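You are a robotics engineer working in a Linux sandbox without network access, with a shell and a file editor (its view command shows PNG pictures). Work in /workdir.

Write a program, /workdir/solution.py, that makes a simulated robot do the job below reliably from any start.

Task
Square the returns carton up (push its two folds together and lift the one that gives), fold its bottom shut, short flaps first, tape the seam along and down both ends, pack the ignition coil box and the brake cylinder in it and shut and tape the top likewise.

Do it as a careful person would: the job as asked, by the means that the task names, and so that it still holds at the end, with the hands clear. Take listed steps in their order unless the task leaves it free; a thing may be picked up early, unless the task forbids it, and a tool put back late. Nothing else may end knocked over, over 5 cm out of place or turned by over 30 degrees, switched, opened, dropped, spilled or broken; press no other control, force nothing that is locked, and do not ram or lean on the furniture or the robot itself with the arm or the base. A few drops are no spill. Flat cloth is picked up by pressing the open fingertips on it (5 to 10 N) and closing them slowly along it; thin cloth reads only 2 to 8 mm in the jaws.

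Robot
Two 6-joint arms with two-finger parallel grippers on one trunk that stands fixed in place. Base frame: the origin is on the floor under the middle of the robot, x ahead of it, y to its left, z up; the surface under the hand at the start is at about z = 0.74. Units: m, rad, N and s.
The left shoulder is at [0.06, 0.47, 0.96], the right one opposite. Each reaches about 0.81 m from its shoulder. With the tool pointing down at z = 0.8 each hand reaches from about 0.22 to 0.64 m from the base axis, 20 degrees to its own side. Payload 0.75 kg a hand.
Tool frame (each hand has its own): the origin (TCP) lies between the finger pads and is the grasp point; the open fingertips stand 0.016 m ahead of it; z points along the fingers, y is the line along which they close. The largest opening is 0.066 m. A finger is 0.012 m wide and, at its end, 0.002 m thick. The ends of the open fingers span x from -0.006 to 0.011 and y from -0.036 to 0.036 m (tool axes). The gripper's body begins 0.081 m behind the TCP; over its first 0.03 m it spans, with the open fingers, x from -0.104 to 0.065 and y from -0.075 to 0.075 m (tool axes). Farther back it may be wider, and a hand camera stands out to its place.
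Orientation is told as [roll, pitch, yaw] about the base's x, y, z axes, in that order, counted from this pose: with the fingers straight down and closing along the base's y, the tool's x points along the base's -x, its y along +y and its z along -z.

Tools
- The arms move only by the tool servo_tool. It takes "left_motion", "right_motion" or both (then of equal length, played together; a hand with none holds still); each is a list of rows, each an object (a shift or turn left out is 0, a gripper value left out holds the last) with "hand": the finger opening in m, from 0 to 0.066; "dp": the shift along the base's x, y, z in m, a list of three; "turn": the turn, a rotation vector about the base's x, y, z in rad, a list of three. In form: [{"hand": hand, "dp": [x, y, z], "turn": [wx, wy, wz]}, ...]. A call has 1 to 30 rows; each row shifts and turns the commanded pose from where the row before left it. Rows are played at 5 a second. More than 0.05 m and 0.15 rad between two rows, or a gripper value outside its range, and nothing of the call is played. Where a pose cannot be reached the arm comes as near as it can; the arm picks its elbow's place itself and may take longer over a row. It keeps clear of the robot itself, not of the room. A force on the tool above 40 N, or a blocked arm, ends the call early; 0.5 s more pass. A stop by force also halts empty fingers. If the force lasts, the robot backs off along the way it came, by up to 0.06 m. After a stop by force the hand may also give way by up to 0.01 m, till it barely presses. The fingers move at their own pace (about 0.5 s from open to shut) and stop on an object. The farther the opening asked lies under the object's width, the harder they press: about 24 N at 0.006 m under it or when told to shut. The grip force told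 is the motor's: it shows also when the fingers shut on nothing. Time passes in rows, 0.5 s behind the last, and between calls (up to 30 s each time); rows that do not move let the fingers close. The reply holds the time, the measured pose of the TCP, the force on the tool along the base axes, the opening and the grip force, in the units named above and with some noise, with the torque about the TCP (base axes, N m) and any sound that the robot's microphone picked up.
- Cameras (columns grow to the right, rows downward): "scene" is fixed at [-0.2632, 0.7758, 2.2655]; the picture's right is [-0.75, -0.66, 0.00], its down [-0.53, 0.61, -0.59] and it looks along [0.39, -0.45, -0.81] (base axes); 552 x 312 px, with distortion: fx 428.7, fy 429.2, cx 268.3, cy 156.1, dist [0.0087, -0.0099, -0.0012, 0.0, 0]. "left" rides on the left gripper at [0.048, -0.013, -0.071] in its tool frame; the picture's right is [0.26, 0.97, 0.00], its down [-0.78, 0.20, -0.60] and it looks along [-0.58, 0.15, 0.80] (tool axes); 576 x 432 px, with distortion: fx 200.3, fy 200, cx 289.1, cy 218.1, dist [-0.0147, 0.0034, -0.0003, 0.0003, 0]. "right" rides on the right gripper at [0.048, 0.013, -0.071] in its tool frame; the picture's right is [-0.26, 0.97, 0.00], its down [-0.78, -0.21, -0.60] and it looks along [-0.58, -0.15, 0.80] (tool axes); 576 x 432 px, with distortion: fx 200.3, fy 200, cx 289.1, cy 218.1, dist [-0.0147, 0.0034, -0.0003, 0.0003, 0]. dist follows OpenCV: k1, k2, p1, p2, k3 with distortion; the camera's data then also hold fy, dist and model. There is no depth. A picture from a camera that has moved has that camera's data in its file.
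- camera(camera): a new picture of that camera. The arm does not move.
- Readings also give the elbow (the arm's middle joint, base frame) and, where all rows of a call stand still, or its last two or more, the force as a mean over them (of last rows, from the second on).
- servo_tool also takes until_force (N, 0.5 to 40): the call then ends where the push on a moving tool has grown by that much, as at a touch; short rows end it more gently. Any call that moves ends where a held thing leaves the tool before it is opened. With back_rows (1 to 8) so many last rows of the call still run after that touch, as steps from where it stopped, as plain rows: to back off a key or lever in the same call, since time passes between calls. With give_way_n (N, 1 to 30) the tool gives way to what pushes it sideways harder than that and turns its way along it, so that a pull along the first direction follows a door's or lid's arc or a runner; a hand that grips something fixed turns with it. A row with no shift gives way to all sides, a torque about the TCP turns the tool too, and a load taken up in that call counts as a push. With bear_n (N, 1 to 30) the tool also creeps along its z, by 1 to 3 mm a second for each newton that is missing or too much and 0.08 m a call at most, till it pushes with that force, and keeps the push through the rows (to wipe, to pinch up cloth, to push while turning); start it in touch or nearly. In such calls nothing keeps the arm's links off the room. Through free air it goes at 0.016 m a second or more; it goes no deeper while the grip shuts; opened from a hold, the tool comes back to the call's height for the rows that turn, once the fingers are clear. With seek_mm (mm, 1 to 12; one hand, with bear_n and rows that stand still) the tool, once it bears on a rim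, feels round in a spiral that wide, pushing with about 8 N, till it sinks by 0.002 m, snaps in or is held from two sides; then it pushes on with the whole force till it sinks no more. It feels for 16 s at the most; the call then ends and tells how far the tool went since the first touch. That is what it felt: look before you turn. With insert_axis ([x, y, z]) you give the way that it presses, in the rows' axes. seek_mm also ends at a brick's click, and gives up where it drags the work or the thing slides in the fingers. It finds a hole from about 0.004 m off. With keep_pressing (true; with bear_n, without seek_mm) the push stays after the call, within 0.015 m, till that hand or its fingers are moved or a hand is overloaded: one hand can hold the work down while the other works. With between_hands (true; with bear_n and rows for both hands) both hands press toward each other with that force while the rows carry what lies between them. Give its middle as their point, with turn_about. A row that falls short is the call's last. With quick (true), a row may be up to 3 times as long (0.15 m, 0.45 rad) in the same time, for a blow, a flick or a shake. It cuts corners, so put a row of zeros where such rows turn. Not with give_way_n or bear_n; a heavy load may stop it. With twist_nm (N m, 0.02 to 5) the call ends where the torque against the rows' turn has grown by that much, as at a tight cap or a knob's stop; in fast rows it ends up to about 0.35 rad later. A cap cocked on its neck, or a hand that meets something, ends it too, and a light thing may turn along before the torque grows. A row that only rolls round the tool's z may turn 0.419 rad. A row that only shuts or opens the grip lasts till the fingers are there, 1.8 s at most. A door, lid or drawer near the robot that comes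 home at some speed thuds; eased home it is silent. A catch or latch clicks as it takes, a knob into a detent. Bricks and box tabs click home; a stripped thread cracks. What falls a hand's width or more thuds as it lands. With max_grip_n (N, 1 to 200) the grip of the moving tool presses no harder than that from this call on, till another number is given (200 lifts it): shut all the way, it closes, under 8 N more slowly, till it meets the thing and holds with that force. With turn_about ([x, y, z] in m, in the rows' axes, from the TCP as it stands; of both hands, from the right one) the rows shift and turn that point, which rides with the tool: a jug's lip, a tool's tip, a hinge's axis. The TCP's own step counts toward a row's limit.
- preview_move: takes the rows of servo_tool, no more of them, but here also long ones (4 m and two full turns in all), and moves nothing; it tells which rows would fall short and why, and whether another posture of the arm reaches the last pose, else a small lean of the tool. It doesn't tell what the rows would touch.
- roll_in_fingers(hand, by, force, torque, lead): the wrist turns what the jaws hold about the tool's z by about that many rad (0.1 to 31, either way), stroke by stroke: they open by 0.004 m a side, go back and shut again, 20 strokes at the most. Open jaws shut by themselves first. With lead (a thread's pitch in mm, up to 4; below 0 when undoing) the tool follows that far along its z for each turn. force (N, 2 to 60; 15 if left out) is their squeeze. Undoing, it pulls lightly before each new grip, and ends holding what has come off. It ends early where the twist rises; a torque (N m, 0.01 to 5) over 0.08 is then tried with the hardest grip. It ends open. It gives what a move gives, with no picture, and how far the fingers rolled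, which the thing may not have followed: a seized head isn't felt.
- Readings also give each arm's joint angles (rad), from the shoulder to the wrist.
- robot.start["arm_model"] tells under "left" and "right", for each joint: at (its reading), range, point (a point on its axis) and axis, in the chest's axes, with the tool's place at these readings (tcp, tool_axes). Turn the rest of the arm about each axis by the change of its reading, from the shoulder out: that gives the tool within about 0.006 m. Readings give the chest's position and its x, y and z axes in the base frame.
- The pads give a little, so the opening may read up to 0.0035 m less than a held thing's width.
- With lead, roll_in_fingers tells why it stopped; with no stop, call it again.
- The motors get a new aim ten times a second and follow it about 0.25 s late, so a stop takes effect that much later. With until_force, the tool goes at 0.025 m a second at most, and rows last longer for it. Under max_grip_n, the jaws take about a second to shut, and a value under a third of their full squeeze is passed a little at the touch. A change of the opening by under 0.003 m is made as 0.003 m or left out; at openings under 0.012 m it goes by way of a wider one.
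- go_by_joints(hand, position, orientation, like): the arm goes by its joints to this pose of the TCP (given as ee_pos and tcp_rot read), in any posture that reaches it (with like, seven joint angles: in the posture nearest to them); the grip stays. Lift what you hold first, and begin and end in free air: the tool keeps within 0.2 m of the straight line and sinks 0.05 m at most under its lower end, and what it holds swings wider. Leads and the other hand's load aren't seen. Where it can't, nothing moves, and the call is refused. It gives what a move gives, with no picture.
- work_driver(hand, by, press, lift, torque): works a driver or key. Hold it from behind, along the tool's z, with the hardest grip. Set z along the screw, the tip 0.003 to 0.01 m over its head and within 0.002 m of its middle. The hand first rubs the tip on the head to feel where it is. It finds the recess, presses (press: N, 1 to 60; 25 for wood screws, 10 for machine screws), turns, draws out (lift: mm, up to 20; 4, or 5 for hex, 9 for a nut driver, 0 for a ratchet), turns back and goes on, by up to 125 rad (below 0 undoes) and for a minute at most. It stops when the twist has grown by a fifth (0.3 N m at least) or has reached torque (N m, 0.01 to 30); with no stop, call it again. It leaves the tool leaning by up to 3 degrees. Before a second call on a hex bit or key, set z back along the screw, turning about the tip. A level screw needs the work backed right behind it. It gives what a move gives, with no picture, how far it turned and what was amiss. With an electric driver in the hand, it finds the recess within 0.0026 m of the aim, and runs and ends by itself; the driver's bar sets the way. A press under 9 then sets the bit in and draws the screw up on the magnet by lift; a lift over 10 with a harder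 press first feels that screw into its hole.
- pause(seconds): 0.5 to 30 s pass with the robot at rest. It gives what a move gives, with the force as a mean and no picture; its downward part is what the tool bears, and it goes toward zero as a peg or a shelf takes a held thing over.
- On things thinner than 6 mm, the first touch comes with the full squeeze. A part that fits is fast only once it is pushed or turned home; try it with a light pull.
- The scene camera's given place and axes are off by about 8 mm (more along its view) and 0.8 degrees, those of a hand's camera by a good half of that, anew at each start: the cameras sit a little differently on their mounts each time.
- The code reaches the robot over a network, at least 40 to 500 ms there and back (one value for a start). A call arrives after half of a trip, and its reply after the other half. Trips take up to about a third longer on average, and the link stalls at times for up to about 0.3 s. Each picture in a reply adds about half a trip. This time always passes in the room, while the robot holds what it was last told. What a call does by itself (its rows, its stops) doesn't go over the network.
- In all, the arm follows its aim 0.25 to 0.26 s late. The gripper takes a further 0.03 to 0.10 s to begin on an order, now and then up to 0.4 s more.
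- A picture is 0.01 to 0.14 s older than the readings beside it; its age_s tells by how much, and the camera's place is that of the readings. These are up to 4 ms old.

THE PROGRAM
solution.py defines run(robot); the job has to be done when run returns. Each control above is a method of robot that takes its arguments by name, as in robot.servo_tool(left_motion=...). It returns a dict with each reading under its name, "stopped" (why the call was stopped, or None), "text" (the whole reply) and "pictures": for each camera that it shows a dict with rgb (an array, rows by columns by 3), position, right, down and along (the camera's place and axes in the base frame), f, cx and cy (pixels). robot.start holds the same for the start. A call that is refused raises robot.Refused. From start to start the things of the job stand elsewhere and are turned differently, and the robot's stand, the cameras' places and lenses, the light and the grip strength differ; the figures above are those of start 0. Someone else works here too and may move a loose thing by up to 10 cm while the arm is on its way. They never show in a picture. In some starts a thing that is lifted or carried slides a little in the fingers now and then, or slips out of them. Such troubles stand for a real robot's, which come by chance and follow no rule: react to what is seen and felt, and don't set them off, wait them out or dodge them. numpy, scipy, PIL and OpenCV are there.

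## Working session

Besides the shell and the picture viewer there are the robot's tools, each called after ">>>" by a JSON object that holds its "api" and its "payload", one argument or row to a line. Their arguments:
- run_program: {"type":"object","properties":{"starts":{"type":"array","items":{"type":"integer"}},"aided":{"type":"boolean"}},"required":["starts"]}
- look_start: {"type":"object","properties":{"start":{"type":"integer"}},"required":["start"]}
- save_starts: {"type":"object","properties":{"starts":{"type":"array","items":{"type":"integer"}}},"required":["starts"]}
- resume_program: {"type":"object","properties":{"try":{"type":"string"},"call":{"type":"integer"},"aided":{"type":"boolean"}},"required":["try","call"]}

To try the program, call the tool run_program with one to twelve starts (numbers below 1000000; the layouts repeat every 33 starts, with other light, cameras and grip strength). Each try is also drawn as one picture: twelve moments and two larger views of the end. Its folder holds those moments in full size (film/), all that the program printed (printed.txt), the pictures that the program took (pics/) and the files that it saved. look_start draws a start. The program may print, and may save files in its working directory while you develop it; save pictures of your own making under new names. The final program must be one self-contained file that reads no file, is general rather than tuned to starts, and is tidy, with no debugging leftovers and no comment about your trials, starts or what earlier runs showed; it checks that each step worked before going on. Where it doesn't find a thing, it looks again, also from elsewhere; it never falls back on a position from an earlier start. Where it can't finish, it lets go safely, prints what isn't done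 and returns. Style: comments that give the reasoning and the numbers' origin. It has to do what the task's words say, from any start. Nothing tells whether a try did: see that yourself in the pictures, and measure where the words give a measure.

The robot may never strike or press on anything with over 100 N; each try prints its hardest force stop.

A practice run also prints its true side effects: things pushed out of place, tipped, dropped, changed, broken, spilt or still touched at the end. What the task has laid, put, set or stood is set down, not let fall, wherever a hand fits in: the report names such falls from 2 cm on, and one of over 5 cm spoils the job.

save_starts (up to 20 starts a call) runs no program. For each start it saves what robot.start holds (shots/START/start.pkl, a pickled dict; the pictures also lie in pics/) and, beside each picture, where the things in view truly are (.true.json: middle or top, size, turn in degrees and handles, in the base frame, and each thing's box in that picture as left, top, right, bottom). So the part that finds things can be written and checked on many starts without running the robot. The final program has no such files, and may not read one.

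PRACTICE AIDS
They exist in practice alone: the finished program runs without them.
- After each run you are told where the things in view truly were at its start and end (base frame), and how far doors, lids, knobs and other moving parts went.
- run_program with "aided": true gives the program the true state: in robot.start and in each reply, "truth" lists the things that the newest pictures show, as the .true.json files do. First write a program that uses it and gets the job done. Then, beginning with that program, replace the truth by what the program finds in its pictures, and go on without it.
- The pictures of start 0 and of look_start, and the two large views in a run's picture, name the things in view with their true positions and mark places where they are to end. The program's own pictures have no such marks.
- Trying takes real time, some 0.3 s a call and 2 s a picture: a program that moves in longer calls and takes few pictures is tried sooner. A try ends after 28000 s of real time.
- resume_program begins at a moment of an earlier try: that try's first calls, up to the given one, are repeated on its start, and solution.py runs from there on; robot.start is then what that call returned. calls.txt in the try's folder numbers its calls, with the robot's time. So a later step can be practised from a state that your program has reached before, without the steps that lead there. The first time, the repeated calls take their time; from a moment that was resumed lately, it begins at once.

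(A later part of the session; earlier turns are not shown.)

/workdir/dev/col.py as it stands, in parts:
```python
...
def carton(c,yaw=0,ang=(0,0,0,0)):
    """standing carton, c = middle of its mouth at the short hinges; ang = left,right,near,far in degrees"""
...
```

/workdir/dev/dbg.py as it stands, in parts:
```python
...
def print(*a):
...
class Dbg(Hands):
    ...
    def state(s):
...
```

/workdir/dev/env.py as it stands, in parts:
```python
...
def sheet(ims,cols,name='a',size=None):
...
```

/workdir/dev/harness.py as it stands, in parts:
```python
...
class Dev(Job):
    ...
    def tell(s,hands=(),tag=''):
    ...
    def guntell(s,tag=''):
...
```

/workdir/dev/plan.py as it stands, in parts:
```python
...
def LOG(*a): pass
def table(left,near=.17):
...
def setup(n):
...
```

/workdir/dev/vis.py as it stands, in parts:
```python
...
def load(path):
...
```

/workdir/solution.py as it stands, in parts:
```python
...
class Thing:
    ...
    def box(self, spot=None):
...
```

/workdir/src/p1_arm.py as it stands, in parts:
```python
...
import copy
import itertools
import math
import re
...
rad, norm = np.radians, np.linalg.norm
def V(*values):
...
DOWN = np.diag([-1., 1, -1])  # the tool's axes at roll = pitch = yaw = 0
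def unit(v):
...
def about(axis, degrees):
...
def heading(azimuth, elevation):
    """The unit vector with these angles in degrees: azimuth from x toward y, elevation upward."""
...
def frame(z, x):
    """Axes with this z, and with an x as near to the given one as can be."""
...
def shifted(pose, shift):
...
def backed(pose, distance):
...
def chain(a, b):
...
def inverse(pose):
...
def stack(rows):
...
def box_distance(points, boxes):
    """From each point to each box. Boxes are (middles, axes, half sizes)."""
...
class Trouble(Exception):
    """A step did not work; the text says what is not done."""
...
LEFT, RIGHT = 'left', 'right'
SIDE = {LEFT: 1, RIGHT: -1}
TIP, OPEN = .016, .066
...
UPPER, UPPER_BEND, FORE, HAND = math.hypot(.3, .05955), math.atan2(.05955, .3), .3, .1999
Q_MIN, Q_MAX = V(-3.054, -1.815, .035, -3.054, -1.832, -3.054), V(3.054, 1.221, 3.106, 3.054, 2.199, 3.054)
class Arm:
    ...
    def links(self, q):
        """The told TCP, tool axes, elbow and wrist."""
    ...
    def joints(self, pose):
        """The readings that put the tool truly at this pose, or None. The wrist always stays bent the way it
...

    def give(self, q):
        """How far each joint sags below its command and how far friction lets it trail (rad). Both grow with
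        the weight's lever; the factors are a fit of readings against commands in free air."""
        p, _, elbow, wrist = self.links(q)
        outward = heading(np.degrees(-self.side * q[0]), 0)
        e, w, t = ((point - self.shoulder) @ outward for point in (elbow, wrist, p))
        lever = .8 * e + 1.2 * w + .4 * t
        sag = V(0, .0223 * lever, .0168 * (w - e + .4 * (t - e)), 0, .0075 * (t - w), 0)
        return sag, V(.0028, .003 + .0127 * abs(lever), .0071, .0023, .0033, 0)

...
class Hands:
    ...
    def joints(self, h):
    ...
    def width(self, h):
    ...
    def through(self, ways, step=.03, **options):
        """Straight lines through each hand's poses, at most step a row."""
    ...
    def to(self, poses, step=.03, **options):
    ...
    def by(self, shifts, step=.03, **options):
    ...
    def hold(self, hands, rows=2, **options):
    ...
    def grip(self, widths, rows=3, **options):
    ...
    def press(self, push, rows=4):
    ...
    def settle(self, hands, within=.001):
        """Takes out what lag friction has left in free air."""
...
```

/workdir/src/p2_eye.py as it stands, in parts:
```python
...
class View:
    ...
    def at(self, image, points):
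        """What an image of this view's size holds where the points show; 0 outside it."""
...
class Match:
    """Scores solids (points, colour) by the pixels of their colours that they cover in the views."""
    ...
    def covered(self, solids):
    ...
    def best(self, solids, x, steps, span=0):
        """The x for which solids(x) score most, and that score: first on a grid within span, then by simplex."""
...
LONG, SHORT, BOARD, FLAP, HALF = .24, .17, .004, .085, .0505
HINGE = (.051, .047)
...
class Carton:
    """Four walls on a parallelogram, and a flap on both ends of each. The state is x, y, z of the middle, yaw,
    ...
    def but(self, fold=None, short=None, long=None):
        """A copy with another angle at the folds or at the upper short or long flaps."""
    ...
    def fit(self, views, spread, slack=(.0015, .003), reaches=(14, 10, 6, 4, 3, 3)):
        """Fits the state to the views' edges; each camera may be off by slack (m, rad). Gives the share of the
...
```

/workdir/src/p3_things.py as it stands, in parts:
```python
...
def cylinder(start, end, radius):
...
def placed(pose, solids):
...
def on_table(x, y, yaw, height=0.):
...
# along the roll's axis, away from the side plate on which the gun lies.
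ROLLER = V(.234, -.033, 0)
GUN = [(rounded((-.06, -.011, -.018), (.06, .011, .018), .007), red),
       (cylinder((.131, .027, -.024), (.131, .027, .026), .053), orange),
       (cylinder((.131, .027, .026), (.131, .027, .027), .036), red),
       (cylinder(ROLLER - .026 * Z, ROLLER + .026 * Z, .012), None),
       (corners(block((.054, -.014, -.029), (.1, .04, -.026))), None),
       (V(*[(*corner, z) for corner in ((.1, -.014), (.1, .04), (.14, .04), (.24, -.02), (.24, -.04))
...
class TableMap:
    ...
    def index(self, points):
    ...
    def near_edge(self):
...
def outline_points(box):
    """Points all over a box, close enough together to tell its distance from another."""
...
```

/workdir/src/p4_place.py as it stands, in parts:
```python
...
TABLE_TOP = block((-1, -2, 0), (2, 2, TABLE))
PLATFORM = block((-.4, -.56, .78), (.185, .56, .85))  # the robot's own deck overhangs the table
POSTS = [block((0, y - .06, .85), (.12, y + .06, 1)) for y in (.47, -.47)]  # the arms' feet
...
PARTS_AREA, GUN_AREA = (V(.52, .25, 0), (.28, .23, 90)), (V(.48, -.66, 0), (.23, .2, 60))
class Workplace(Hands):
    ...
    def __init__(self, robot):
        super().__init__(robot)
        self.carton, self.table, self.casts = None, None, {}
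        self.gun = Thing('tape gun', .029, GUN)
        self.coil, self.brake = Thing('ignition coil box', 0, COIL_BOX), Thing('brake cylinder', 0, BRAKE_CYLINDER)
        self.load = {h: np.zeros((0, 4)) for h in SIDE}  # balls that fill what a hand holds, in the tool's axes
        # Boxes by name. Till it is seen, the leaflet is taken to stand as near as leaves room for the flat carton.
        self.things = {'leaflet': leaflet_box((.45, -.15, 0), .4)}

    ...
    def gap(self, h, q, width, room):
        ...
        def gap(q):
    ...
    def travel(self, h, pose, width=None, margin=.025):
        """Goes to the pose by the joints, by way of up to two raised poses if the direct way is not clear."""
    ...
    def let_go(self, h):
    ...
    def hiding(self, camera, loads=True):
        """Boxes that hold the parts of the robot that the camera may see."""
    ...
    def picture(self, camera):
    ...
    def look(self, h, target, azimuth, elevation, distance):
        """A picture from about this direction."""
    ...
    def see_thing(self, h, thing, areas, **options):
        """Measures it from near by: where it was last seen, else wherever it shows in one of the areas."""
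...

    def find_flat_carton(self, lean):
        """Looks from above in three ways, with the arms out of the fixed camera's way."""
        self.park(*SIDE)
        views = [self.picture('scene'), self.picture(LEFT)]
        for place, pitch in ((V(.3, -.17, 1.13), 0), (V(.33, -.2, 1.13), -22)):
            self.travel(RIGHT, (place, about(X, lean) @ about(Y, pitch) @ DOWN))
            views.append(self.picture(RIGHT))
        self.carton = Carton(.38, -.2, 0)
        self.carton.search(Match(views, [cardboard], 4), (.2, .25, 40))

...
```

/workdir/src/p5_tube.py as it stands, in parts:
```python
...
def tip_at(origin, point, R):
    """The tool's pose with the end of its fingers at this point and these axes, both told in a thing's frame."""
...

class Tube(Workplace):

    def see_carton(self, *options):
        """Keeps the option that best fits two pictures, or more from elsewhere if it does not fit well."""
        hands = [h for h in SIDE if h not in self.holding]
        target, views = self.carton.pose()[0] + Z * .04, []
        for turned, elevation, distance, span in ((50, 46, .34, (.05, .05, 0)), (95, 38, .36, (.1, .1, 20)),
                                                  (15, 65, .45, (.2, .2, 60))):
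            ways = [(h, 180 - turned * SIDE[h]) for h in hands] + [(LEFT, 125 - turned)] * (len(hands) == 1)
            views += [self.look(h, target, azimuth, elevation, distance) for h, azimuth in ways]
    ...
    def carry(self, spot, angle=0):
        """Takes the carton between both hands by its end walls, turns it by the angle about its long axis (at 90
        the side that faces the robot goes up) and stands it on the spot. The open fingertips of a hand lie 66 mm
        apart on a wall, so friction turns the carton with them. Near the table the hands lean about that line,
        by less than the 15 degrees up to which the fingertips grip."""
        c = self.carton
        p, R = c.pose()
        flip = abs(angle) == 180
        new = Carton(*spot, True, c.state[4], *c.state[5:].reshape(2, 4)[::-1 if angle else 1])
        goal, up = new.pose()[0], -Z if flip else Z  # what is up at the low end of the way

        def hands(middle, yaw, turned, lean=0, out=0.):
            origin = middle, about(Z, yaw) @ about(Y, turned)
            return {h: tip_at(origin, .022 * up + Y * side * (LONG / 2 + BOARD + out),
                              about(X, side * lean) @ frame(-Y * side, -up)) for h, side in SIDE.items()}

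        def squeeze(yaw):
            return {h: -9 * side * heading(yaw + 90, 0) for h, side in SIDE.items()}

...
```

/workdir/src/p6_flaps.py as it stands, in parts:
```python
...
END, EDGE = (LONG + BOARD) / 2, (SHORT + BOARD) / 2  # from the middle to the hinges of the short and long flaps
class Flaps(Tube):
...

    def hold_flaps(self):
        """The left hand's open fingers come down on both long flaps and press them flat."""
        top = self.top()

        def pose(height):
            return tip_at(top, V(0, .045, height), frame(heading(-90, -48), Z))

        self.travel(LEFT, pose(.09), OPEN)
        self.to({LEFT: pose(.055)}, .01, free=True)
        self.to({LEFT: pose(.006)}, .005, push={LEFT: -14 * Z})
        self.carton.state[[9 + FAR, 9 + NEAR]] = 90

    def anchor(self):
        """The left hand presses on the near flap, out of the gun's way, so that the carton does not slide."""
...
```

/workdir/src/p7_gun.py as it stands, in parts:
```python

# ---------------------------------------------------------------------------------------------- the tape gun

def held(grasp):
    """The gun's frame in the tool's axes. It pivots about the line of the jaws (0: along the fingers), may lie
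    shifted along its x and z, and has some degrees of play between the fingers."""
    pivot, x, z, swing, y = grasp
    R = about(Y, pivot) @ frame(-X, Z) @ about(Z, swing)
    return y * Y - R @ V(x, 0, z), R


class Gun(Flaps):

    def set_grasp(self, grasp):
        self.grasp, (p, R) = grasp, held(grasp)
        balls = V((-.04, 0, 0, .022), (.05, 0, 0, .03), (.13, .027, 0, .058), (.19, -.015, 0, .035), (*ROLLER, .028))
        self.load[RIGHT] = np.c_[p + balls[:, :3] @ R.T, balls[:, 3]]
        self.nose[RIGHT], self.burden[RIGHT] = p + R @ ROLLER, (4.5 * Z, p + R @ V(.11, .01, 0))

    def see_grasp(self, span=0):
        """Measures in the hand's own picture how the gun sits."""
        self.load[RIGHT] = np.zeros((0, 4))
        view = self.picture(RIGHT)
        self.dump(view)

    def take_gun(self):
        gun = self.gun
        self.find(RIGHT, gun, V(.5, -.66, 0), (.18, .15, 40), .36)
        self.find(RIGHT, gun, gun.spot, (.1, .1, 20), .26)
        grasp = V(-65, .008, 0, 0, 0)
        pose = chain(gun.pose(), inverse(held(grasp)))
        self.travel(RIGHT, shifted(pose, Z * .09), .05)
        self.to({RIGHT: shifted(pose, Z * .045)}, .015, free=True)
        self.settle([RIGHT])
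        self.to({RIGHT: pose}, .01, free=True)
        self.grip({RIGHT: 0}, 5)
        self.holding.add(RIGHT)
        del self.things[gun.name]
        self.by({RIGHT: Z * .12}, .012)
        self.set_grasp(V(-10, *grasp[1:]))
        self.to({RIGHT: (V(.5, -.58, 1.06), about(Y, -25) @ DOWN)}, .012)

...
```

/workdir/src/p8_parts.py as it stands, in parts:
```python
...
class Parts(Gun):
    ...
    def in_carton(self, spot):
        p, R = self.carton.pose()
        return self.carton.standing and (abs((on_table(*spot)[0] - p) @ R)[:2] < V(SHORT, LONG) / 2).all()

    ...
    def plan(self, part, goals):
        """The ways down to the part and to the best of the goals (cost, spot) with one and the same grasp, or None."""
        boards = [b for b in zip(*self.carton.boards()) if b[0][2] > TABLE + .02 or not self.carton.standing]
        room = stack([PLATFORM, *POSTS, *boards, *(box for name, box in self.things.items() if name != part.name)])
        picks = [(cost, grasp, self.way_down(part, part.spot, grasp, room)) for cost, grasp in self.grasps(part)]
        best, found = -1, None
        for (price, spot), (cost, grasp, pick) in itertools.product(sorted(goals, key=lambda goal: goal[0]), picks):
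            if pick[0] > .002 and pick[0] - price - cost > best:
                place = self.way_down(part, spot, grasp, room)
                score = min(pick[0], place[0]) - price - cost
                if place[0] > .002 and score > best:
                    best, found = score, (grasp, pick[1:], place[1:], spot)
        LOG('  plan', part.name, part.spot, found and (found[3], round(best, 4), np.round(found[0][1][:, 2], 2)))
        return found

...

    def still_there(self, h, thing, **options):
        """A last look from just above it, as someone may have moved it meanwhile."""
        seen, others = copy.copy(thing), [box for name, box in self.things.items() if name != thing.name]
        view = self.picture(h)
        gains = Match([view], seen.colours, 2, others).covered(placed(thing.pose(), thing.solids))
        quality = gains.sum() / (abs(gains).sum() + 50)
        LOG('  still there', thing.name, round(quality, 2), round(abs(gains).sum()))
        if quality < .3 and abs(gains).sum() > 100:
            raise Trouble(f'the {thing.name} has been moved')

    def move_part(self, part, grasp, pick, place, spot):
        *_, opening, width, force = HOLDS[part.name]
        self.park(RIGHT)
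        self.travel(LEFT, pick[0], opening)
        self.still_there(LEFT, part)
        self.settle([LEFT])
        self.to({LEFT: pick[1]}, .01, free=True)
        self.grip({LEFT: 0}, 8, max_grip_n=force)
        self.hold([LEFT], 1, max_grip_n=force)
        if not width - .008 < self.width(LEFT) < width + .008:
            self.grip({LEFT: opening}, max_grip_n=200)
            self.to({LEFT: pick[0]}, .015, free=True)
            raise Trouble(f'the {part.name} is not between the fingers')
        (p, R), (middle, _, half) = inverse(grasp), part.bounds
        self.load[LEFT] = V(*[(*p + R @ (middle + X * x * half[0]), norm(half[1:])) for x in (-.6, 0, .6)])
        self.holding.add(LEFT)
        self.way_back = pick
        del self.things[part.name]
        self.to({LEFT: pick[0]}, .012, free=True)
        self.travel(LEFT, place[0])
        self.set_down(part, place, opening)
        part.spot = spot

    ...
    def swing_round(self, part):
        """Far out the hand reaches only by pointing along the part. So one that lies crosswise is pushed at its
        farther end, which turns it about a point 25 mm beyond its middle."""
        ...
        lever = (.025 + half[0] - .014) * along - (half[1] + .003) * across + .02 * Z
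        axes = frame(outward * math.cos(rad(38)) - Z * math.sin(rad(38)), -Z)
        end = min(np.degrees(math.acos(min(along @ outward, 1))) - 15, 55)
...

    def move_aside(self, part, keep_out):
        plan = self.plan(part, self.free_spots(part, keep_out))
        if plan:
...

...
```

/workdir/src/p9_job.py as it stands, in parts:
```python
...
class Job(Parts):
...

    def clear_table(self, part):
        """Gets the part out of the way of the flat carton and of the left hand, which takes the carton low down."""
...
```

```bash
cd /workdir && python3 - <<'E'
p='src/p8_parts.py'; s=open(p).read()
s=s.replace("""        room = stack([PLATFORM, *POSTS, *boards, *(box for name, box in self.things.items() if name != part.name)])
""","""        others = [box for name, box in self.things.items() if name != part.name and not self.in_carton(box[0])]
        room = stack([PLATFORM, *POSTS, *boards, *others])
""")
s=s.replace("(abs((on_table(*spot)[0] - p) @ R)[:2] < V(SHORT, LONG) / 2).all()","(abs((spot[:2] - p[:2]) @ R[:2, :2]) < V(SHORT, LONG) / 2).all()")
a=s.index("        axes = frame(outward * math.cos"); b=s.index("    def move_aside")
s=s[:a]+'''        end, way = min(np.degrees(math.acos(min(along @ outward, 1))) - 15, 55), []
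        for point in [pivot + lever - .025 * across] + [pivot + about(Z, sense * a) @ lever for a in np.linspace(0, end, 6)]:
            poses = [backed((point, frame(outward - Z * math.tan(rad(slope)), -Z)), TIP) for slope in range(65, 29, -3)]
            way += [pose for pose in poses for q in [self.arm[LEFT].joints(pose)] if q is not None and q[2] > .65][:1]
        if end < 10 or len(way) < 4:
            raise Trouble(f'the {part.name} is out of reach')
        self.travel(LEFT, shifted(backed(way[0], .03), .03 * Z), 0)
        self.still_there(LEFT, part)
        self.through({LEFT: way}, .006, free=True)
        self.to({LEFT: shifted(backed(way[-1], .03), .04 * Z)}, .012, free=True)

'''+s[b:]
open(p,'w').write(s)
E
cd dev; (Q=1 python3 plan.py $(seq 0 16) > /tmp/a.txt 2>&1 & Q=1 python3 plan.py $(seq 17 32) > /tmp/b.txt 2>&1; wait); cat /tmp/a.txt /tmp/b.txt | sed 's/flat \[ 0.345 -0.175  0.   \]//; s/z\[-\?0. *-\?0. *\]//g; s/0\././g; s/  */ /g' | cut -d'|' -f3 | cat -n | grep -v 'b->(.3. -.04 0) z\[[^]]*\] i->(.3. .01 0) [0-9]s'
```

```text
     4	 b->(.32 -.04 0) z[ . -.2] SWINGi i->(.38 .26 0) z[.7 . ] i->(.32 .01 0) 2s
     5	 b->(.32 -.04 0) z[ . -.2] i->(.32 .01 0) z[-.3 . ] 1s
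    10	 b->(.35 -.04 0) z[-. -.2] i->(.28 .28 0) z[-.5 . ] i->(.32 .01 0) 1s
    12	 b->(.37 -.04 0) z[ . -.2] i->(.37 .01 0) z[-.3 . ] 2s
    15	 b->(.37 -.04 0) z[ . -.2] SWINGi i->(.38 .24 0) z[ .5 -. ] i->(.40 .01 0) 2s
    16	 b->(.32 -.04 0) z[ . -.2] i->(.38 .24 0) z[.7 . ] i->(.32 .01 0) 2s
    18	 b->(.32 -.04 0) z[ . -.2] i->(.32 .34 0) z[-.5 . ] i->(.32 .01 0) 2s
    23	 b->(.32 -.04 0) z[ . -.2] i->(.35 .01 0) z[.3 . ] 1s
    24	 b->(.37 -.04 0) z[ . -.2] SWINGi i->(.42 .40 0) z[ .7 -. ] i->(.40 .01 0) 2s
    28	 b->(.32 -.04 0) z[ . -.2] SWINGi i->(.38 .34 0) z[.7 . ] i->(.32 .01 0) 2s
    29	 b->(.32 -.04 0) z[ . -.2] i->(.32 .01 0) z[-.3 . ] 1s
```

```bash
cd /workdir && python3 - <<'E'
s=open('src/p7_gun.py').read()
new='''

# ---------------------------------------------------------------------------------------------- the tape gun

def held(grasp):
    """The gun's frame in the tool's axes. It pivots about the line of the jaws (0: along the fingers), may lie
    shifted along its x and z, and has about 6 degrees of swing either way between the fingers."""
    pivot, x, z, swing = grasp
    R = about(Y, pivot) @ frame(-X, Z) @ about(Z, swing)
    return -R @ V(x, 0, z), R


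# Only with the gun pivoted this far does the arm reach both end walls.
PIVOT = 43

# Ways of the roller's middle: y and z from the middle of the top, the slope of the handle, the push in y and z, and
# the swing that this push gives the gun. The roller touches the top at z = 0.014 and the end walls at y = 0.136;
# tape sticks from about 5 N on. The push is taken off before each corner, or the roller would jump there.
TACK = [(-.075, .03, 72, 0, 0, 0), (-.075, .014, 72, 0, -9, 0), (-.12, .014, 72, -2, -9, 3), (-.137, .01, 72, 0, 0, 0),
        (-.136, -.012, 72, 3, 0, 0), (-.136, -.02, 72, 3, -3, 0)]
UP_LEFT_WALL = [(.136, -.022, 94, -6, 2, 8), (.136, -.005, 92, -6, 2, 8), (.136, -.002, 88, -3, 2, 2),
                (.133, .01, 85, -3, 0, 2), (.122, .017, 80, -3, -2, 2)]
# The handle sinks on the way, since the blade would else meet the right edge and cut too soon.
ALONG_SEAM = [(.1, .014, 76, -3, -9, 4), (.03, .014, 70, -3, -9, 5), (-.04, .014, 62, -3, -9, 6),
              (-.09, .014, 48, -3, -8, 6), (-.119, .014, 38, -3, -6, 7), (-.12, .015, 37, -2, -1, 1),
              (-.136, .018, 36, -1, 0, 0), (-.146, .006, 35, 0, 0, 0), (-.143, -.011, 35, 0, 0, 0)]
DOWN_RIGHT_WALL = [(-.137, -.011, 35, 5, 0, 0), (-.137, -.011, 35, 8, 0, -3), (-.137, -.011, 35, 10, 0, -6),
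                   (-.137, -.03, 35, 10, -3, -6), (-.137, -.05, 35, 10, -3, -6)]


class Gun(Flaps):

    def set_grasp(self, grasp):
        self.grasp, (p, R) = grasp, held(grasp)
        balls = V((-.04, 0, 0, .022), (.05, 0, 0, .03), (*ROLL, .058), (.19, -.015, 0, .035), (*ROLLER, .028))
        self.load[RIGHT] = np.c_[p + balls[:, :3] @ R.T, balls[:, 3]]
        self.nose[RIGHT], self.burden[RIGHT] = p + R @ ROLLER, (4.5 * Z, p + R @ V(.11, .01, 0))

    def see_grasp(self):
        """Measures how the gun sits, in its hand's own picture and in one taken by the other hand."""
        def solids(grasp):
            return placed(chain(self.pose(RIGHT), held(grasp)), GUN)

        self.travel(RIGHT, self.gun_at(-.075, .12, 72))
        p, R = chain(self.pose(RIGHT), held(self.grasp))
        views = [self.picture(RIGHT), self.look(LEFT, p + R @ ROLL, 80, 35, .25)]
        views[0].hidden, views[1].hidden = [], self.hiding(LEFT, loads=False)
        match = Match(views, self.gun.colours, 2)
        grasp, _ = match.best(solids, self.grasp, V(6, .01, .006, 4), V(24, 0, 0, 0))
        LOG('  see_grasp', np.round(grasp * V(1, 1e3, 1e3, 1), 1), round(match.covered(solids(grasp)).mean(), 2)); self.guntell()
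        if match.covered(solids(grasp)).mean() < .3:
            raise Trouble('the tape gun does not sit in the hand as it should')
        self.set_grasp(grasp * V(1, 1, 1, 0))

    def take_gun(self):
        """Takes the handle from behind and above."""
        self.see_thing(RIGHT, self.gun, [GUN_AREA, (V(.5, -.4, 0), (.3, .45, 180))], rolls=(0, 180))
        if self.gun_place is None:
            self.gun_place = self.gun.pose()
        grasp = V(-65 if self.gun.roll == 0 else 65, .008, 0, 0)
        pose = chain(self.gun.pose(), inverse(held(grasp)))
        self.travel(RIGHT, shifted(pose, Z * .09), .05)
        self.to({RIGHT: shifted(pose, Z * .045)}, .015, free=True)
        self.still_there(RIGHT, self.gun)
        self.settle([RIGHT])
        self.to({RIGHT: pose}, .01, free=True)
        self.grip({RIGHT: 0}, 5)
        if not .015 < self.width(RIGHT) < .027:  # the handle is 22 mm thick
            self.grip({RIGHT: .05})
            raise Trouble('the tape gun is not between the fingers')
        self.holding.add(RIGHT)
        del self.things[self.gun.name]
        self.by({RIGHT: Z * .12}, .012)
        self.set_grasp(V(-10, *grasp[1:]))

    def tilt_gun(self, tilt):
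        """The gun's weight pivots it in the jaws till it hangs within about 27 degrees of straight down."""
        def pose(angle):
            return V(.5, -.58, np.interp(angle, (25, 40, 70, 90), (1.06, 1.08, 1.22, 1.3))), about(Y, -angle) @ DOWN

        self.to({RIGHT: pose(25)}, .012)
        for angle in np.linspace(25, tilt, 4)[1:]:
            self.to({RIGHT: pose(angle)}, .012)
        self.hold([RIGHT], 5)
        self.set_grasp(V(PIVOT, 0, -.008, 0))
        self.to({RIGHT: (V(.45, -.5, 1.15), about(Y, -PIVOT) @ DOWN)}, .012)

    def put_gun_back(self):
        """Sets the gun's front on the table and lowers the handle behind it, so that it pivots back in the jaws.
        While it stands steeply the front cannot slide forward, so it is drawn back a little."""
        front, way = V(.246, 0, -.028), []
        for slope, back, lean in ((70, .08, self.grasp[0] + 20), (58, .09, 57), (45, .1, 50), (22, .05, 38), (0, 0, 25)):
            R = about(Y, slope)
            way.append(chain(self.gun_place, (front - back * X + R @ (.006 * X - front), about(Y, -lean) @ DOWN)))
        self.to({RIGHT: (V(.45, -.55, 1.15), about(Y, -self.grasp[0]) @ DOWN)}, .012)
        self.through({RIGHT: [shifted(way[0], Z * .08), shifted(way[0], Z * .015)]}, .012)
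        self.through({RIGHT: way}, .008)
        self.let_go(RIGHT)
        self.grip({RIGHT: .05}, 4)
        self.by({RIGHT: Z * .09}, .015, free=True)

    def gun_at(self, y, z, slope, swing=0):
        """The tool's pose with the roller's middle here over the seam, and the handle rising at this slope."""
        R = frame(X, heading(90, -slope))
        grasp = self.grasp + V(0, 0, 0, swing)
        return chain(chain(self.top(), (V(0, y, z) - R @ ROLLER, R)), inverse(held(grasp)))

    def roll(self, rows, until=None):
        """Takes the roller along the rows, or till that sound: tape rips off the roll and snaps when it parts."""
        for y, z, slope, sideways, upward, swing in rows:
            self.heard = ''
            self.to({RIGHT: self.gun_at(y, z, slope, swing)}, .005, push={RIGHT: self.top()[1] @ V(0, sideways, upward)})
            self.tell([RIGHT], 'roll %g %g %g %g %g %g' % (y, z, slope, sideways, upward, swing)); self.guntell()
            if until and until in self.heard:
                return True

    def fly(self, *places):
        self.through({RIGHT: [self.gun_at(*place) for place in places]}, .015, free=True)

    def lift_left(self):
        self.press({LEFT: -2 * Z})
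        self.by({LEFT: V(0, .015, .06)}, .01, free=True)

    def tack(self):
        """A short piece of tape keeps the flaps shut, so that the left hand can leave the seam."""
        self.hold_flaps()
        self.fly((-.075, .04, 72))
        self.roll(TACK, until='snap')
        self.fly((-.16, 0, 72), (-.17, .08, 72))
        self.lift_left()

    def tape_seam(self):
        """One strip from 5 cm down the left wall over the top to 5 cm down the right wall, where the handle is
        raised till the blade cuts."""
        self.anchor()
        self.fly((.1, .06, 80), (.16, .04, 88), (.16, -.04, 95))
        self.roll([(.138, -.04, 95, -3, 0, 2), (.136, -.04, 95, -6, 0, 8)])
        self.roll(UP_LEFT_WALL + ALONG_SEAM + DOWN_RIGHT_WALL)
        self.roll([(-.137, -.05, slope, 9, 0, -6) for slope in (48, 55, 62)], until='snap')
        self.fly((-.15, -.05, 55), (-.19, -.02, 60), (-.21, .08, 65))
        self.lift_left()
'''
open('src/p7_gun.py','w').write(new)
p='src/p3_things.py'; s=open(p).read()
s=s.replace("ROLLER = V(.234, -.033, 0)","ROLL, ROLLER = V(.131, .027, 0), V(.234, -.033, 0)").replace("cylinder((.131, .027, -.024), (.131, .027, .026), .053)","cylinder(ROLL - .024 * Z, ROLL + .026 * Z, .053)").replace("cylinder((.131, .027, .026), (.131, .027, .027), .036)","cylinder(ROLL + .026 * Z, ROLL + .027 * Z, .036)")
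open(p,'w').write(s)
p='src/p4_place.py'; s=open(p).read()
s=s.replace("self.carton, self.table, self.casts = None, None, {}","self.carton, self.table, self.gun_place, self.casts = None, None, None, {}")
t=open('src/p8_parts.py').read(); a=t.index("    def still_there"); b=t.index("    def move_part"); f=t[a:b]; open('src/p8_parts.py','w').write(t[:a]+t[b:])
f=f.replace("def still_there(self, h, thing, **options)","def still_there(self, h, thing)").replace("seen, others = copy.copy(thing), [box","others = [box").replace("Match([view], seen.colours","Match([view], thing.colours")
s=s.replace("    def find_flat_carton",f+"    def find_flat_carton")
open(p,'w').write(s)
E
cd dev; cat > c2.py <<'E'
from plan import *
s=setup(0); A=s.arm[RIGHT]
rows=[(-.075,.12,72,0,0,0)]+TACK+[(-.17,.08,72,0,0,0),(.1,.06,80,0,0,0),(.16,.04,88,0,0,0),(.16,-.04,95,0,0,0),(.136,-.04,95,0,0,8)]+UP_LEFT_WALL+ALONG_SEAM+DOWN_RIGHT_WALL+[(-.137,-.05,62,0,0,-6),(-.15,-.05,55,0,0,0),(-.19,-.02,60,0,0,0),(-.21,.08,65,0,0,0)]
for up in (0,1):
  for spot in ([(.32,-.2,15),(.32,-.17,10),(.395,-.2,15),(.395,-.17,15),(.395,-.2,25)] if not up else [(.32,-.17,15),(.32,-.2,15),(.395,-.17,15),(.395,-.17,25)]):
    s.carton=Carton(*spot,True,90,90*up,90); o='%d %s'%(up,spot)
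    for pv in (30,35,40,45,50,55,60):
        s.set_grasp(V(pv,0,-.009,0)); bad=[i for i,r in enumerate(rows) if A.joints(s.gun_at(r[0],r[1],r[2],r[5])) is None]
        o+=' %d:%s'%(pv,bad if len(bad)<4 else '[%d..%d]'%(bad[0],bad[-1]))
    top=s.top(); L=s.arm[LEFT]; s.set_grasp(V(43,0,-.009,0))
    qa=L.joints(tip_at(top,V(-.064,.05,.005),frame(-heading(140,42),-Z))); qh=L.joints(tip_at(top,V(0,.045,.006),frame(heading(-90,-48),Z)))
    room=stack([PLATFORM,*POSTS,TABLE_TOP]); o+='\n    anchor %s hold %s'%(qa is not None and round(s.gap(LEFT,qa,0,room),3),qh is not None)
    g=[];g2=[]
    for r in rows[8:]:
        q=A.joints(s.gun_at(r[0],r[1],r[2],r[5]))
        if q is not None and qa is not None:
            m,rr=s.balls(RIGHT,q,.022); m2,r2=L.balls(qa,0); g.append((norm(m[:,None]-m2,axis=2)-r2-rr[:,None]).min()); g2.append((box_distance(m,room).min(1)-rr).min())
    print(o,np.round([min(g+[1]),min(g2+[1])],3))
for t in (25,40,55,70,78,85,90):
    q=A.joints((V(.5, -.58, np.interp(t, (25, 40, 70, 90), (1.06, 1.08, 1.22, 1.3))), about(Y, -t) @ DOWN)); print(t,q)
E
python3 c2.py
```

```text
0 (0.32, -0.2, 15) 30:[] 35:[] 40:[] 45:[] 50:[] 55:[] 60:[]
    anchor 0.095 hold True [0.019 0.073]
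0 (0.32, -0.17, 10) 30:[9..13] 35:[9..13] 40:[9] 45:[] 50:[] 55:[] 60:[]
    anchor 0.095 hold True [0.019 0.085]
0 (0.395, -0.2, 15) 30:[9] 35:[] 40:[] 45:[] 50:[] 55:[] 60:[]
    anchor 0.099 hold True [0.019 0.109]
0 (0.395, -0.17, 15) 30:[9..13] 35:[9..13] 40:[9] 45:[] 50:[] 55:[] 60:[]
    anchor 0.099 hold True [0.019 0.109]
0 (0.395, -0.2, 25) 30:[] 35:[] 40:[] 45:[] 50:[] 55:[] 60:[]
    anchor False hold False [1 1]
1 (0.32, -0.17, 15) 30:[] 35:[] 40:[] 45:[] 50:[] 55:[] 60:[]
    anchor 0.012 hold True [0.007 0.026]
1 (0.32, -0.2, 15) 30:[] 35:[] 40:[] 45:[] 50:[] 55:[] 60:[]
    anchor 0.012 hold True [0.013 0.026]
1 (0.395, -0.17, 15) 30:[] 35:[] 40:[] 45:[] 50:[] 55:[] 60:[]
    anchor 0.023 hold True [0.019 0.026]
1 (0.395, -0.17, 25) 30:[] 35:[] 40:[] 45:[] 50:[] 55:[] 60:[]
    anchor 0.018 hold True [0.014 0.026]
25 [-0.3001  0.0436  1.5804  0.1404  1.1025 -0.3371]
40 [-0.3395 -0.0912  1.7657  0.297   0.8201 -0.47  ]
55 [-0.3789 -0.2046  1.7794  0.4882  0.7024 -0.6097]
70 [-0.4114 -0.2744  1.767   0.7439  0.5882 -0.8015]
78 [-0.4228 -0.2958  1.769   0.9388  0.5206 -0.9631]
85 [-0.4284 -0.3052  1.7645  1.1454  0.4716 -1.1401]
90 [-0.4296 -0.3065  1.7569  1.3145  0.4451 -1.2883]
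```

```bash
cd /workdir/dev; cat > c2.py <<'E'
from plan import *
s=setup(0); A=s.arm[RIGHT]; L=s.arm[LEFT]
rows=[(-.075,.12,72,0,0,0)]+TACK+[(-.17,.08,72,0,0,0),(.1,.06,80,0,0,0),(.16,.04,88,0,0,0),(.16,-.04,95,0,0,0),(.136,-.04,95,0,0,8)]+UP_LEFT_WALL+ALONG_SEAM+DOWN_RIGHT_WALL+[(-.137,-.05,62,0,0,-6),(-.15,-.05,55,0,0,0),(-.19,-.02,60,0,0,0),(-.21,.08,65,0,0,0)]
def m(arm,pose): return round(1000*(.598-norm(pose[0]-arm.shoulder-pose[1][:,2]*HAND)))
def jm(arm,pose):
    q=arm.joints(pose)
    return -1 if q is None else round(min((q-Q_MIN).min(),(Q_MAX-q).min(),q[4]),2)
s.set_grasp(V(43,0,-.009,0))
for up in (0,1):
  for spot in itertools.product((.32,.39),(-.2,-.18,-.16),(5,15)):
    s.carton=Carton(*spot,True,90,90*up,90); top=s.top(); P=[s.gun_at(r[0],r[1],r[2],r[5]) for r in rows]
    c=s.carton.pose(); car={h:tip_at(c,.022*Z+Y*side*(.124+.04),about(X,side*12)@frame(-Y*side,-Z)) for h,side in SIDE.items()}
    print(up,spot,'anchor',m(L,tip_at(top,V(-.064,.05,.045),frame(-heading(140,42),-Z))),'hold',m(L,tip_at(top,V(0,.045,.09),frame(heading(-90,-48),Z))),'gun',min(m(A,p) for p in P),min(jm(A,p) for p in P),'carry',[jm(s.arm[h],car[h]) for h in SIDE],'plat',[round(s.gap(h,s.arm[h].joints(car[h]),OPEN,stack([PLATFORM])),3) if s.arm[h].joints(car[h]) is not None else None for h in SIDE])
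E
python3 c2.py | sed 's/np.float64//g'
```

```text
0 (0.32, -0.2, 5) anchor 39 hold 16 gun 6 0.47 carry [(0.32), (0.34)] plat [(0.068), (0.102)]
0 (0.32, -0.2, 15) anchor 5 hold 24 gun 32 0.62 carry [(0.07), (0.43)] plat [(0.034), (0.139)]
0 (0.32, -0.18, 5) anchor 58 hold 33 gun -9 -1 carry [(0.31), (0.34)] plat [(0.068), (0.102)]
0 (0.32, -0.18, 15) anchor 24 hold 41 gun 17 0.58 carry [(0.07), (0.43)] plat [(0.034), (0.139)]
0 (0.32, -0.16, 5) anchor 77 hold 49 gun -24 -1 carry [(0.3), (0.34)] plat [(0.068), (0.102)]
0 (0.32, -0.16, 15) anchor 44 hold 58 gun 2 0.53 carry [(0.08), (0.44)] plat [(0.034), (0.139)]
0 (0.39, -0.2, 5) anchor 27 hold -16 gun -10 -1 carry [(0.5), (0.48)] plat [(0.122), (0.165)]
0 (0.39, -0.2, 15) anchor -4 hold -5 gun 18 0.69 carry [(0.23), (0.47)] plat [(0.085), (0.206)]
0 (0.39, -0.18, 5) anchor 45 hold -1 gun -25 -1 carry [(0.48), (0.48)] plat [(0.122), (0.165)]
0 (0.39, -0.18, 15) anchor 15 hold 11 gun 4 0.56 carry [(0.23), (0.5)] plat [(0.085), (0.206)]
0 (0.39, -0.16, 5) anchor 64 hold 15 gun -39 -1 carry [(0.46), (0.48)] plat [(0.122), (0.165)]
0 (0.39, -0.16, 15) anchor 34 hold 27 gun -10 -1 carry [(0.23), (0.53)] plat [(0.085), (0.206)]
1 (0.32, -0.2, 5) anchor 56 hold 42 gun 56 0.55 carry [(0.17), (0.13)] plat [(0.033), (0.081)]
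1 (0.32, -0.2, 15) anchor 21 hold 51 gun 85 0.7 carry [-1, (0.26)] plat [None, (0.127)]
1 (0.32, -0.18, 5) anchor 76 hold 59 gun 40 0.54 carry [(0.15), (0.12)] plat [(0.033), (0.081)]
1 (0.32, -0.18, 15) anchor 41 hold 68 gun 69 0.67 carry [-1, (0.26)] plat [None, (0.127)]
1 (0.32, -0.16, 5) anchor 95 hold 76 gun 23 0.5 carry [(0.13), (0.11)] plat [(0.033), (0.081)]
1 (0.32, -0.16, 15) anchor 61 hold 86 gun 53 0.64 carry [-1, (0.26)] plat [None, (0.127)]
1 (0.39, -0.2, 5) anchor 44 hold 8 gun 39 0.61 carry [(0.33), (0.31)] plat [(0.103), (0.151)]
1 (0.39, -0.2, 15) anchor 12 hold 20 gun 70 0.68 carry [(0.12), (0.35)] plat [(0.058), (0.197)]
1 (0.39, -0.18, 5) anchor 63 hold 24 gun 23 0.57 carry [(0.31), (0.31)] plat [(0.103), (0.151)]
1 (0.39, -0.18, 15) anchor 32 hold 37 gun 55 0.65 carry [(0.11), (0.36)] plat [(0.058), (0.197)]
1 (0.39, -0.16, 5) anchor 82 hold 40 gun 7 0.45 carry [(0.29), (0.3)] plat [(0.103), (0.151)]
1 (0.39, -0.16, 15) anchor 51 hold 53 gun 39 0.62 carry [(0.1), (0.36)] plat [(0.058), (0.197)]
```

```bash
cd /workdir && python3 - <<'E'
p='src/p5_tube.py'; s=open(p).read()
s=s.replace('''class Tube(Workplace):
''','''def end_holds(middle, yaw, turned=0, lean=0, out=0., up=Z):
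    """Both hands' poses on the carton's end walls. Their cameras point away from 'up', which turns with it."""
    origin = middle, about(Z, yaw) @ about(Y, turned)
    return {h: tip_at(origin, .022 * up + Y * side * (LONG / 2 + BOARD + out), about(X, side * lean) @ frame(-Y * side, -up))
            for h, side in SIDE.items()}


class Tube(Workplace):
''')
a=s.index("        goal, up = new.pose()[0]"); b=s.index("        def squeeze(yaw)")
s=s[:a]+'''        goal, hands = new.pose()[0], functools.partial(end_holds, up=-Z if flip else Z)

'''+s[b:]
s=s.replace("        p, R = c.pose()\n        flip = abs(angle) == 180\n","        p, flip = c.pose()[0], abs(angle) == 180\n")
open(p,'w').write(s)
p='src/p1_arm.py'; s=open(p).read()
s=s.replace("import itertools\n","import functools\nimport itertools\n")
s=s.replace('''    def give(self, q):''','''    def spare(self, pose):
        """By how much the pose is within reach; a joint's 0.1 rad count as 0.01 m."""
        q = self.joints(pose)
        if q is None:
            return -1
        return min(UPPER + FORE - norm(self.links(q + self.error[:6])[3] - self.shoulder), *np.r_[q - Q_MIN, Q_MAX - q, q[4]] / 10)

    def give(self, q):''')
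open(p,'w').write(s)
p='src/p6_flaps.py'; s=open(p).read()
a=s.index("    def hold_flaps")
s=s[:a]+'''    def on_seam(self, height):
        return tip_at(self.top(), V(0, .045, height), frame(heading(-90, -46), Z))

    def on_near_flap(self, height):
        return tip_at(self.top(), V(-.064, .05, height), frame(-heading(140, 42), -Z))

    def hold_flaps(self):
        """The left hand's open fingers come down on both long flaps and press them flat."""
        self.travel(LEFT, self.on_seam(.08), OPEN)
        self.to({LEFT: self.on_seam(.055)}, .01, free=True)
        self.to({LEFT: self.on_seam(.006)}, .005, push={LEFT: -14 * Z})
        self.carton = self.carton.but(long=90)

    def anchor(self):
        """The left hand presses on the near flap, out of the gun's way, so that the carton does not slide."""
        self.travel(LEFT, self.on_near_flap(.04), 0)
        self.to({LEFT: self.on_near_flap(.011)}, .008, free=True)
        self.to({LEFT: self.on_near_flap(.005)}, .001, push={LEFT: -20 * Z})
'''
open(p,'w').write(s)
p='src/p7_gun.py'; s=open(p).read()
s=s.replace("self.fly((.1, .06, 80), (.16, .04, 88), (.16, -.04, 95))","self.fly((.1, .06, 76), (.16, .035, 80), (.16, -.04, 93))")
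s+='''
    def reach_to_spare(self, spot):
        """For taping the carton at this spot, and for carrying it there and away."""
        trial = copy.copy(self)
        trial.carton, trial.grasp = copy.deepcopy(self.carton), V(PIVOT, 0, -.008, 0)
        trial.carton.state[[0, 1, 3]] = spot
        poses = [(RIGHT, trial.gun_at(*row[:3], row[5])) for row in UP_LEFT_WALL[:4] + DOWN_RIGHT_WALL[::2]]
        poses += [(RIGHT, trial.gun_at(.16, -.04, 93)), (LEFT, trial.on_seam(.08)), (LEFT, trial.on_near_flap(.04))]
        for out in (0, .05):
            poses += end_holds(trial.carton.pose()[0], spot[2], 0, 12, out).items()
        return min(self.arm[h].spare(pose) for h, pose in poses)

    def taping_spot(self):
        """The spot on the table and before the leaflet that leaves the arms the most reach to spare."""
        def score(spot):
            points = outline_points((*on_table(*spot), V(EDGE, END, 0)))
            free = box_distance(points, stack([self.things['leaflet'], PLATFORM])).min()
            return min(self.reach_to_spare(spot), free, points[:, 0].min() + .02 - self.table.near_edge())

        spots = itertools.product(np.arange(.32, .41, .015), np.arange(-.21, -.15, .01), range(3, 19, 3))
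        return max(map(np.array, spots), key=score)
'''
open(p,'w').write(s)
E
cd dev; cat > c2.py <<'E'
from plan import *
for n in (0,11,13,16):
  s=setup(n)
  for up in (0,1):
    s.carton=Carton(.3,0,0,True,90,90*up,90); t0=time.time(); spot=s.taping_spot(); print(n,up,spot,round(s.reach_to_spare(spot),3),round(time.time()-t0,1))
    if not up:
        s.carton.state[[0,1,3]]=spot
        print('   flip',[[round(s.arm[h].spare(p),3) for h,p in end_holds(m,y,t,l,o,-Z).items()] for m,y,t,l,o in [(s.carton.pose()[0],spot[2],0,20,.04),(s.carton.pose()[0],spot[2],0,20,0),(V(*spot[:2],.94),spot[2],0,0,0),(V(.335,-.1,.94),7,-90,0,0),(V(.335,0,.94),0,-180,0,0),(V(.335,0,.793),0,-180,-12,0),(V(.335,0,.813),0,-180,-12,.05)]])
E
python3 c2.py | sed 's/np.float64//g'
```

```text
Traceback (most recent call last):
  File "/workdir/dev/c2.py", line 5, in <module>
    s.carton=Carton(.3,0,0,True,90,90*up,90); t0=time.time(); spot=s.taping_spot(); print(n,up,spot,round(s.reach_to_spare(spot),3),round(time.time()-t0,1))
                                                                   ~~~~~~~~~~~~~^^
TypeError: Job.taping_spot() missing 1 required positional argument: 'upright'
```

```bash
cd /workdir && python3 - <<'E'
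p='src/p9_job.py'; s=open(p).read()
a=s.index("    def taping_spot"); b=s.index("    def clear_table")
s=s[:a]+s[b:]
open(p,'w').write(s)
E
cd dev; python3 c2.py | sed 's/np.float64//g'; cat > c3.py <<'E'
from env import *
vs=views(84); print([(v.hand) for v in vs])
c=Carton(.3255,-.173,10,True,90,0,90); use=[vs[0],vs[-2],vs[-1]]
print(c.fit(use,V(.01,.01,.002,3,4,*[2]*8)),c.state)
p,R=c.pose(); p=p+Z*HINGE[0]
top=np.array([(0,y,.002) for y in np.linspace(-.11,.11,12)]); wl=np.array([(0,.124,-z) for z in (.01,.02,.03,.04,.05,.06)]); wr=wl*V(1,-1,1)
np.set_printoptions(precision=2)
for v in use:
    for name,P,n in (('top',top,Z),('L',wl,Y),('R',wr,-Y)):
        W=lambda x:p+(P+X*x)@R.T
        cos=unit(v.pose[0]-W(0).mean(0))@(R@n)
        if cos>.2:
            print(v.hand,name,round(cos,2))
            for x in (-.055,-.012,.012,.055): print('   ',x,v.at(v.yellow,W(x)), v.at(v.light,W(x)).mean().round(2))
sheet([v.rgb[:,:,::-1] for v in use],3)
E
python3 c3.py
```

```text
0 0 [ 0.32 -0.2   6.  ] 0.029 0.6
   flip [[(0.065), (0.075)], [(0.058), (0.077)], [(0.049), (0.051)], [(0.07), (0.062)], [(0.039), (0.039)], [(0.013), (0.013)], [(0.014), (0.014)]]
0 1 [ 0.395 -0.19   6.   ] 0.03 0.6
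11 0 [ 0.395 -0.18  12.   ] 0.016 0.6
   flip [[(0.062), (0.057)], [(0.055), (0.059)], [(0.049), (0.045)], [(0.07), (0.062)], [(0.039), (0.039)], [(0.013), (0.013)], [(0.014), (0.014)]]
11 1 [ 0.395 -0.19   6.   ] 0.03 0.6
13 0 [ 0.32 -0.2   6.  ] 0.029 0.6
   flip [[(0.065), (0.075)], [(0.058), (0.077)], [(0.049), (0.051)], [(0.07), (0.062)], [(0.039), (0.039)], [(0.013), (0.013)], [(0.014), (0.014)]]
13 1 [ 0.38 -0.2   6.  ] 0.027 0.6
16 0 [ 0.32 -0.2   6.  ] 0.029 0.6
   flip [[(0.065), (0.075)], [(0.058), (0.077)], [(0.049), (0.051)], [(0.07), (0.062)], [(0.039), (0.039)], [(0.013), (0.013)], [(0.014), (0.014)]]
16 1 [ 0.35 -0.18  6.  ] 0.018 0.6
['left', 'right', 'right', 'right', 'right', 'right', 'right', 'right', 'right', 'left']
(np.float64(0.7485029940119761), np.int64(125)) [ 0.3277 -0.1721  0.8756 11.3543 90.7715  0.9887 -0.2008  1.1697  1.1345 90.0171 90.     89.8061 90.    ]
left top 0.66
    -0.055 [0.32 0.32 0.33 0.33 0.33 0.32 0.33 0.33 0.35 0.37 0.37 0.39] 5.16
    -0.012 [1.05 1.   0.98 0.91 0.77 0.51 0.36 0.34 0.42 0.65 0.82 0.81] 4.99
    0.012 [1.   0.98 0.92 0.76 0.49 0.28 0.21 0.23 0.34 0.64 0.82 0.72] 5.06
    0.055 [0.34 0.35 0.35 0.36 0.34 0.34 0.35 0.34 0.35 0.34 0.34 0.32] 5.18
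right top 0.33
    -0.055 [0.29 0.32 0.31 0.31 0.31 0.3  0.31 0.3  0.31 0.3  0.31 0.26] 5.19
    -0.012 [0.37 0.25 0.17 0.11 0.05 0.01 0.06 0.25 0.29 0.28 0.3  0.25] 4.45
    0.012 [0.7  0.61 0.53 0.39 0.29 0.28 0.3  0.26 0.27 0.27 0.26 0.25] 3.86
    0.055 [0.32 0.34 0.34 0.34 0.33 0.3  0.32 0.3  0.22 0.19 0.29 0.24] 3.99
right R 0.72
    -0.055 [0.51 0.53 0.53 0.54 0.55 0.53] 4.15
    -0.012 [0.95 0.96 0.97 1.   0.99 0.57] 3.96
    0.012 [1.   0.99 1.   1.03 1.04 0.57] 3.95
    0.055 [0.52 0.54 0.53 0.52 0.53 0.53] 4.19
left top 0.38
    -0.055 [0.2  0.22 0.29 0.3  0.33 0.35 0.32 0.31 0.31 0.33 0.33 0.31] 4.43
    -0.012 [0.22 0.26 0.3  0.3  0.45 0.33 0.31 0.35 1.02 1.09 1.06 1.05] 3.93
    0.012 [0.23 0.19 0.26 0.33 0.34 0.32 0.27 0.3  0.32 0.84 1.07 1.05] 3.82
    0.055 [ 0.22  0.25  0.25  0.3   0.26  0.26 -0.01  0.16  0.11  0.21  0.28  0.31] 3.39
left L 0.7
    -0.055 [0.4  0.4  0.39 0.42 0.4  0.42] 4.64
    -0.012 [1.04 1.13 1.07 1.1  1.07 0.41] 4.47
    0.012 [1.03 1.   1.1  1.05 1.09 0.41] 4.46
    0.055 [0.4  0.4  0.4  0.41 0.41 0.39] 4.82
```

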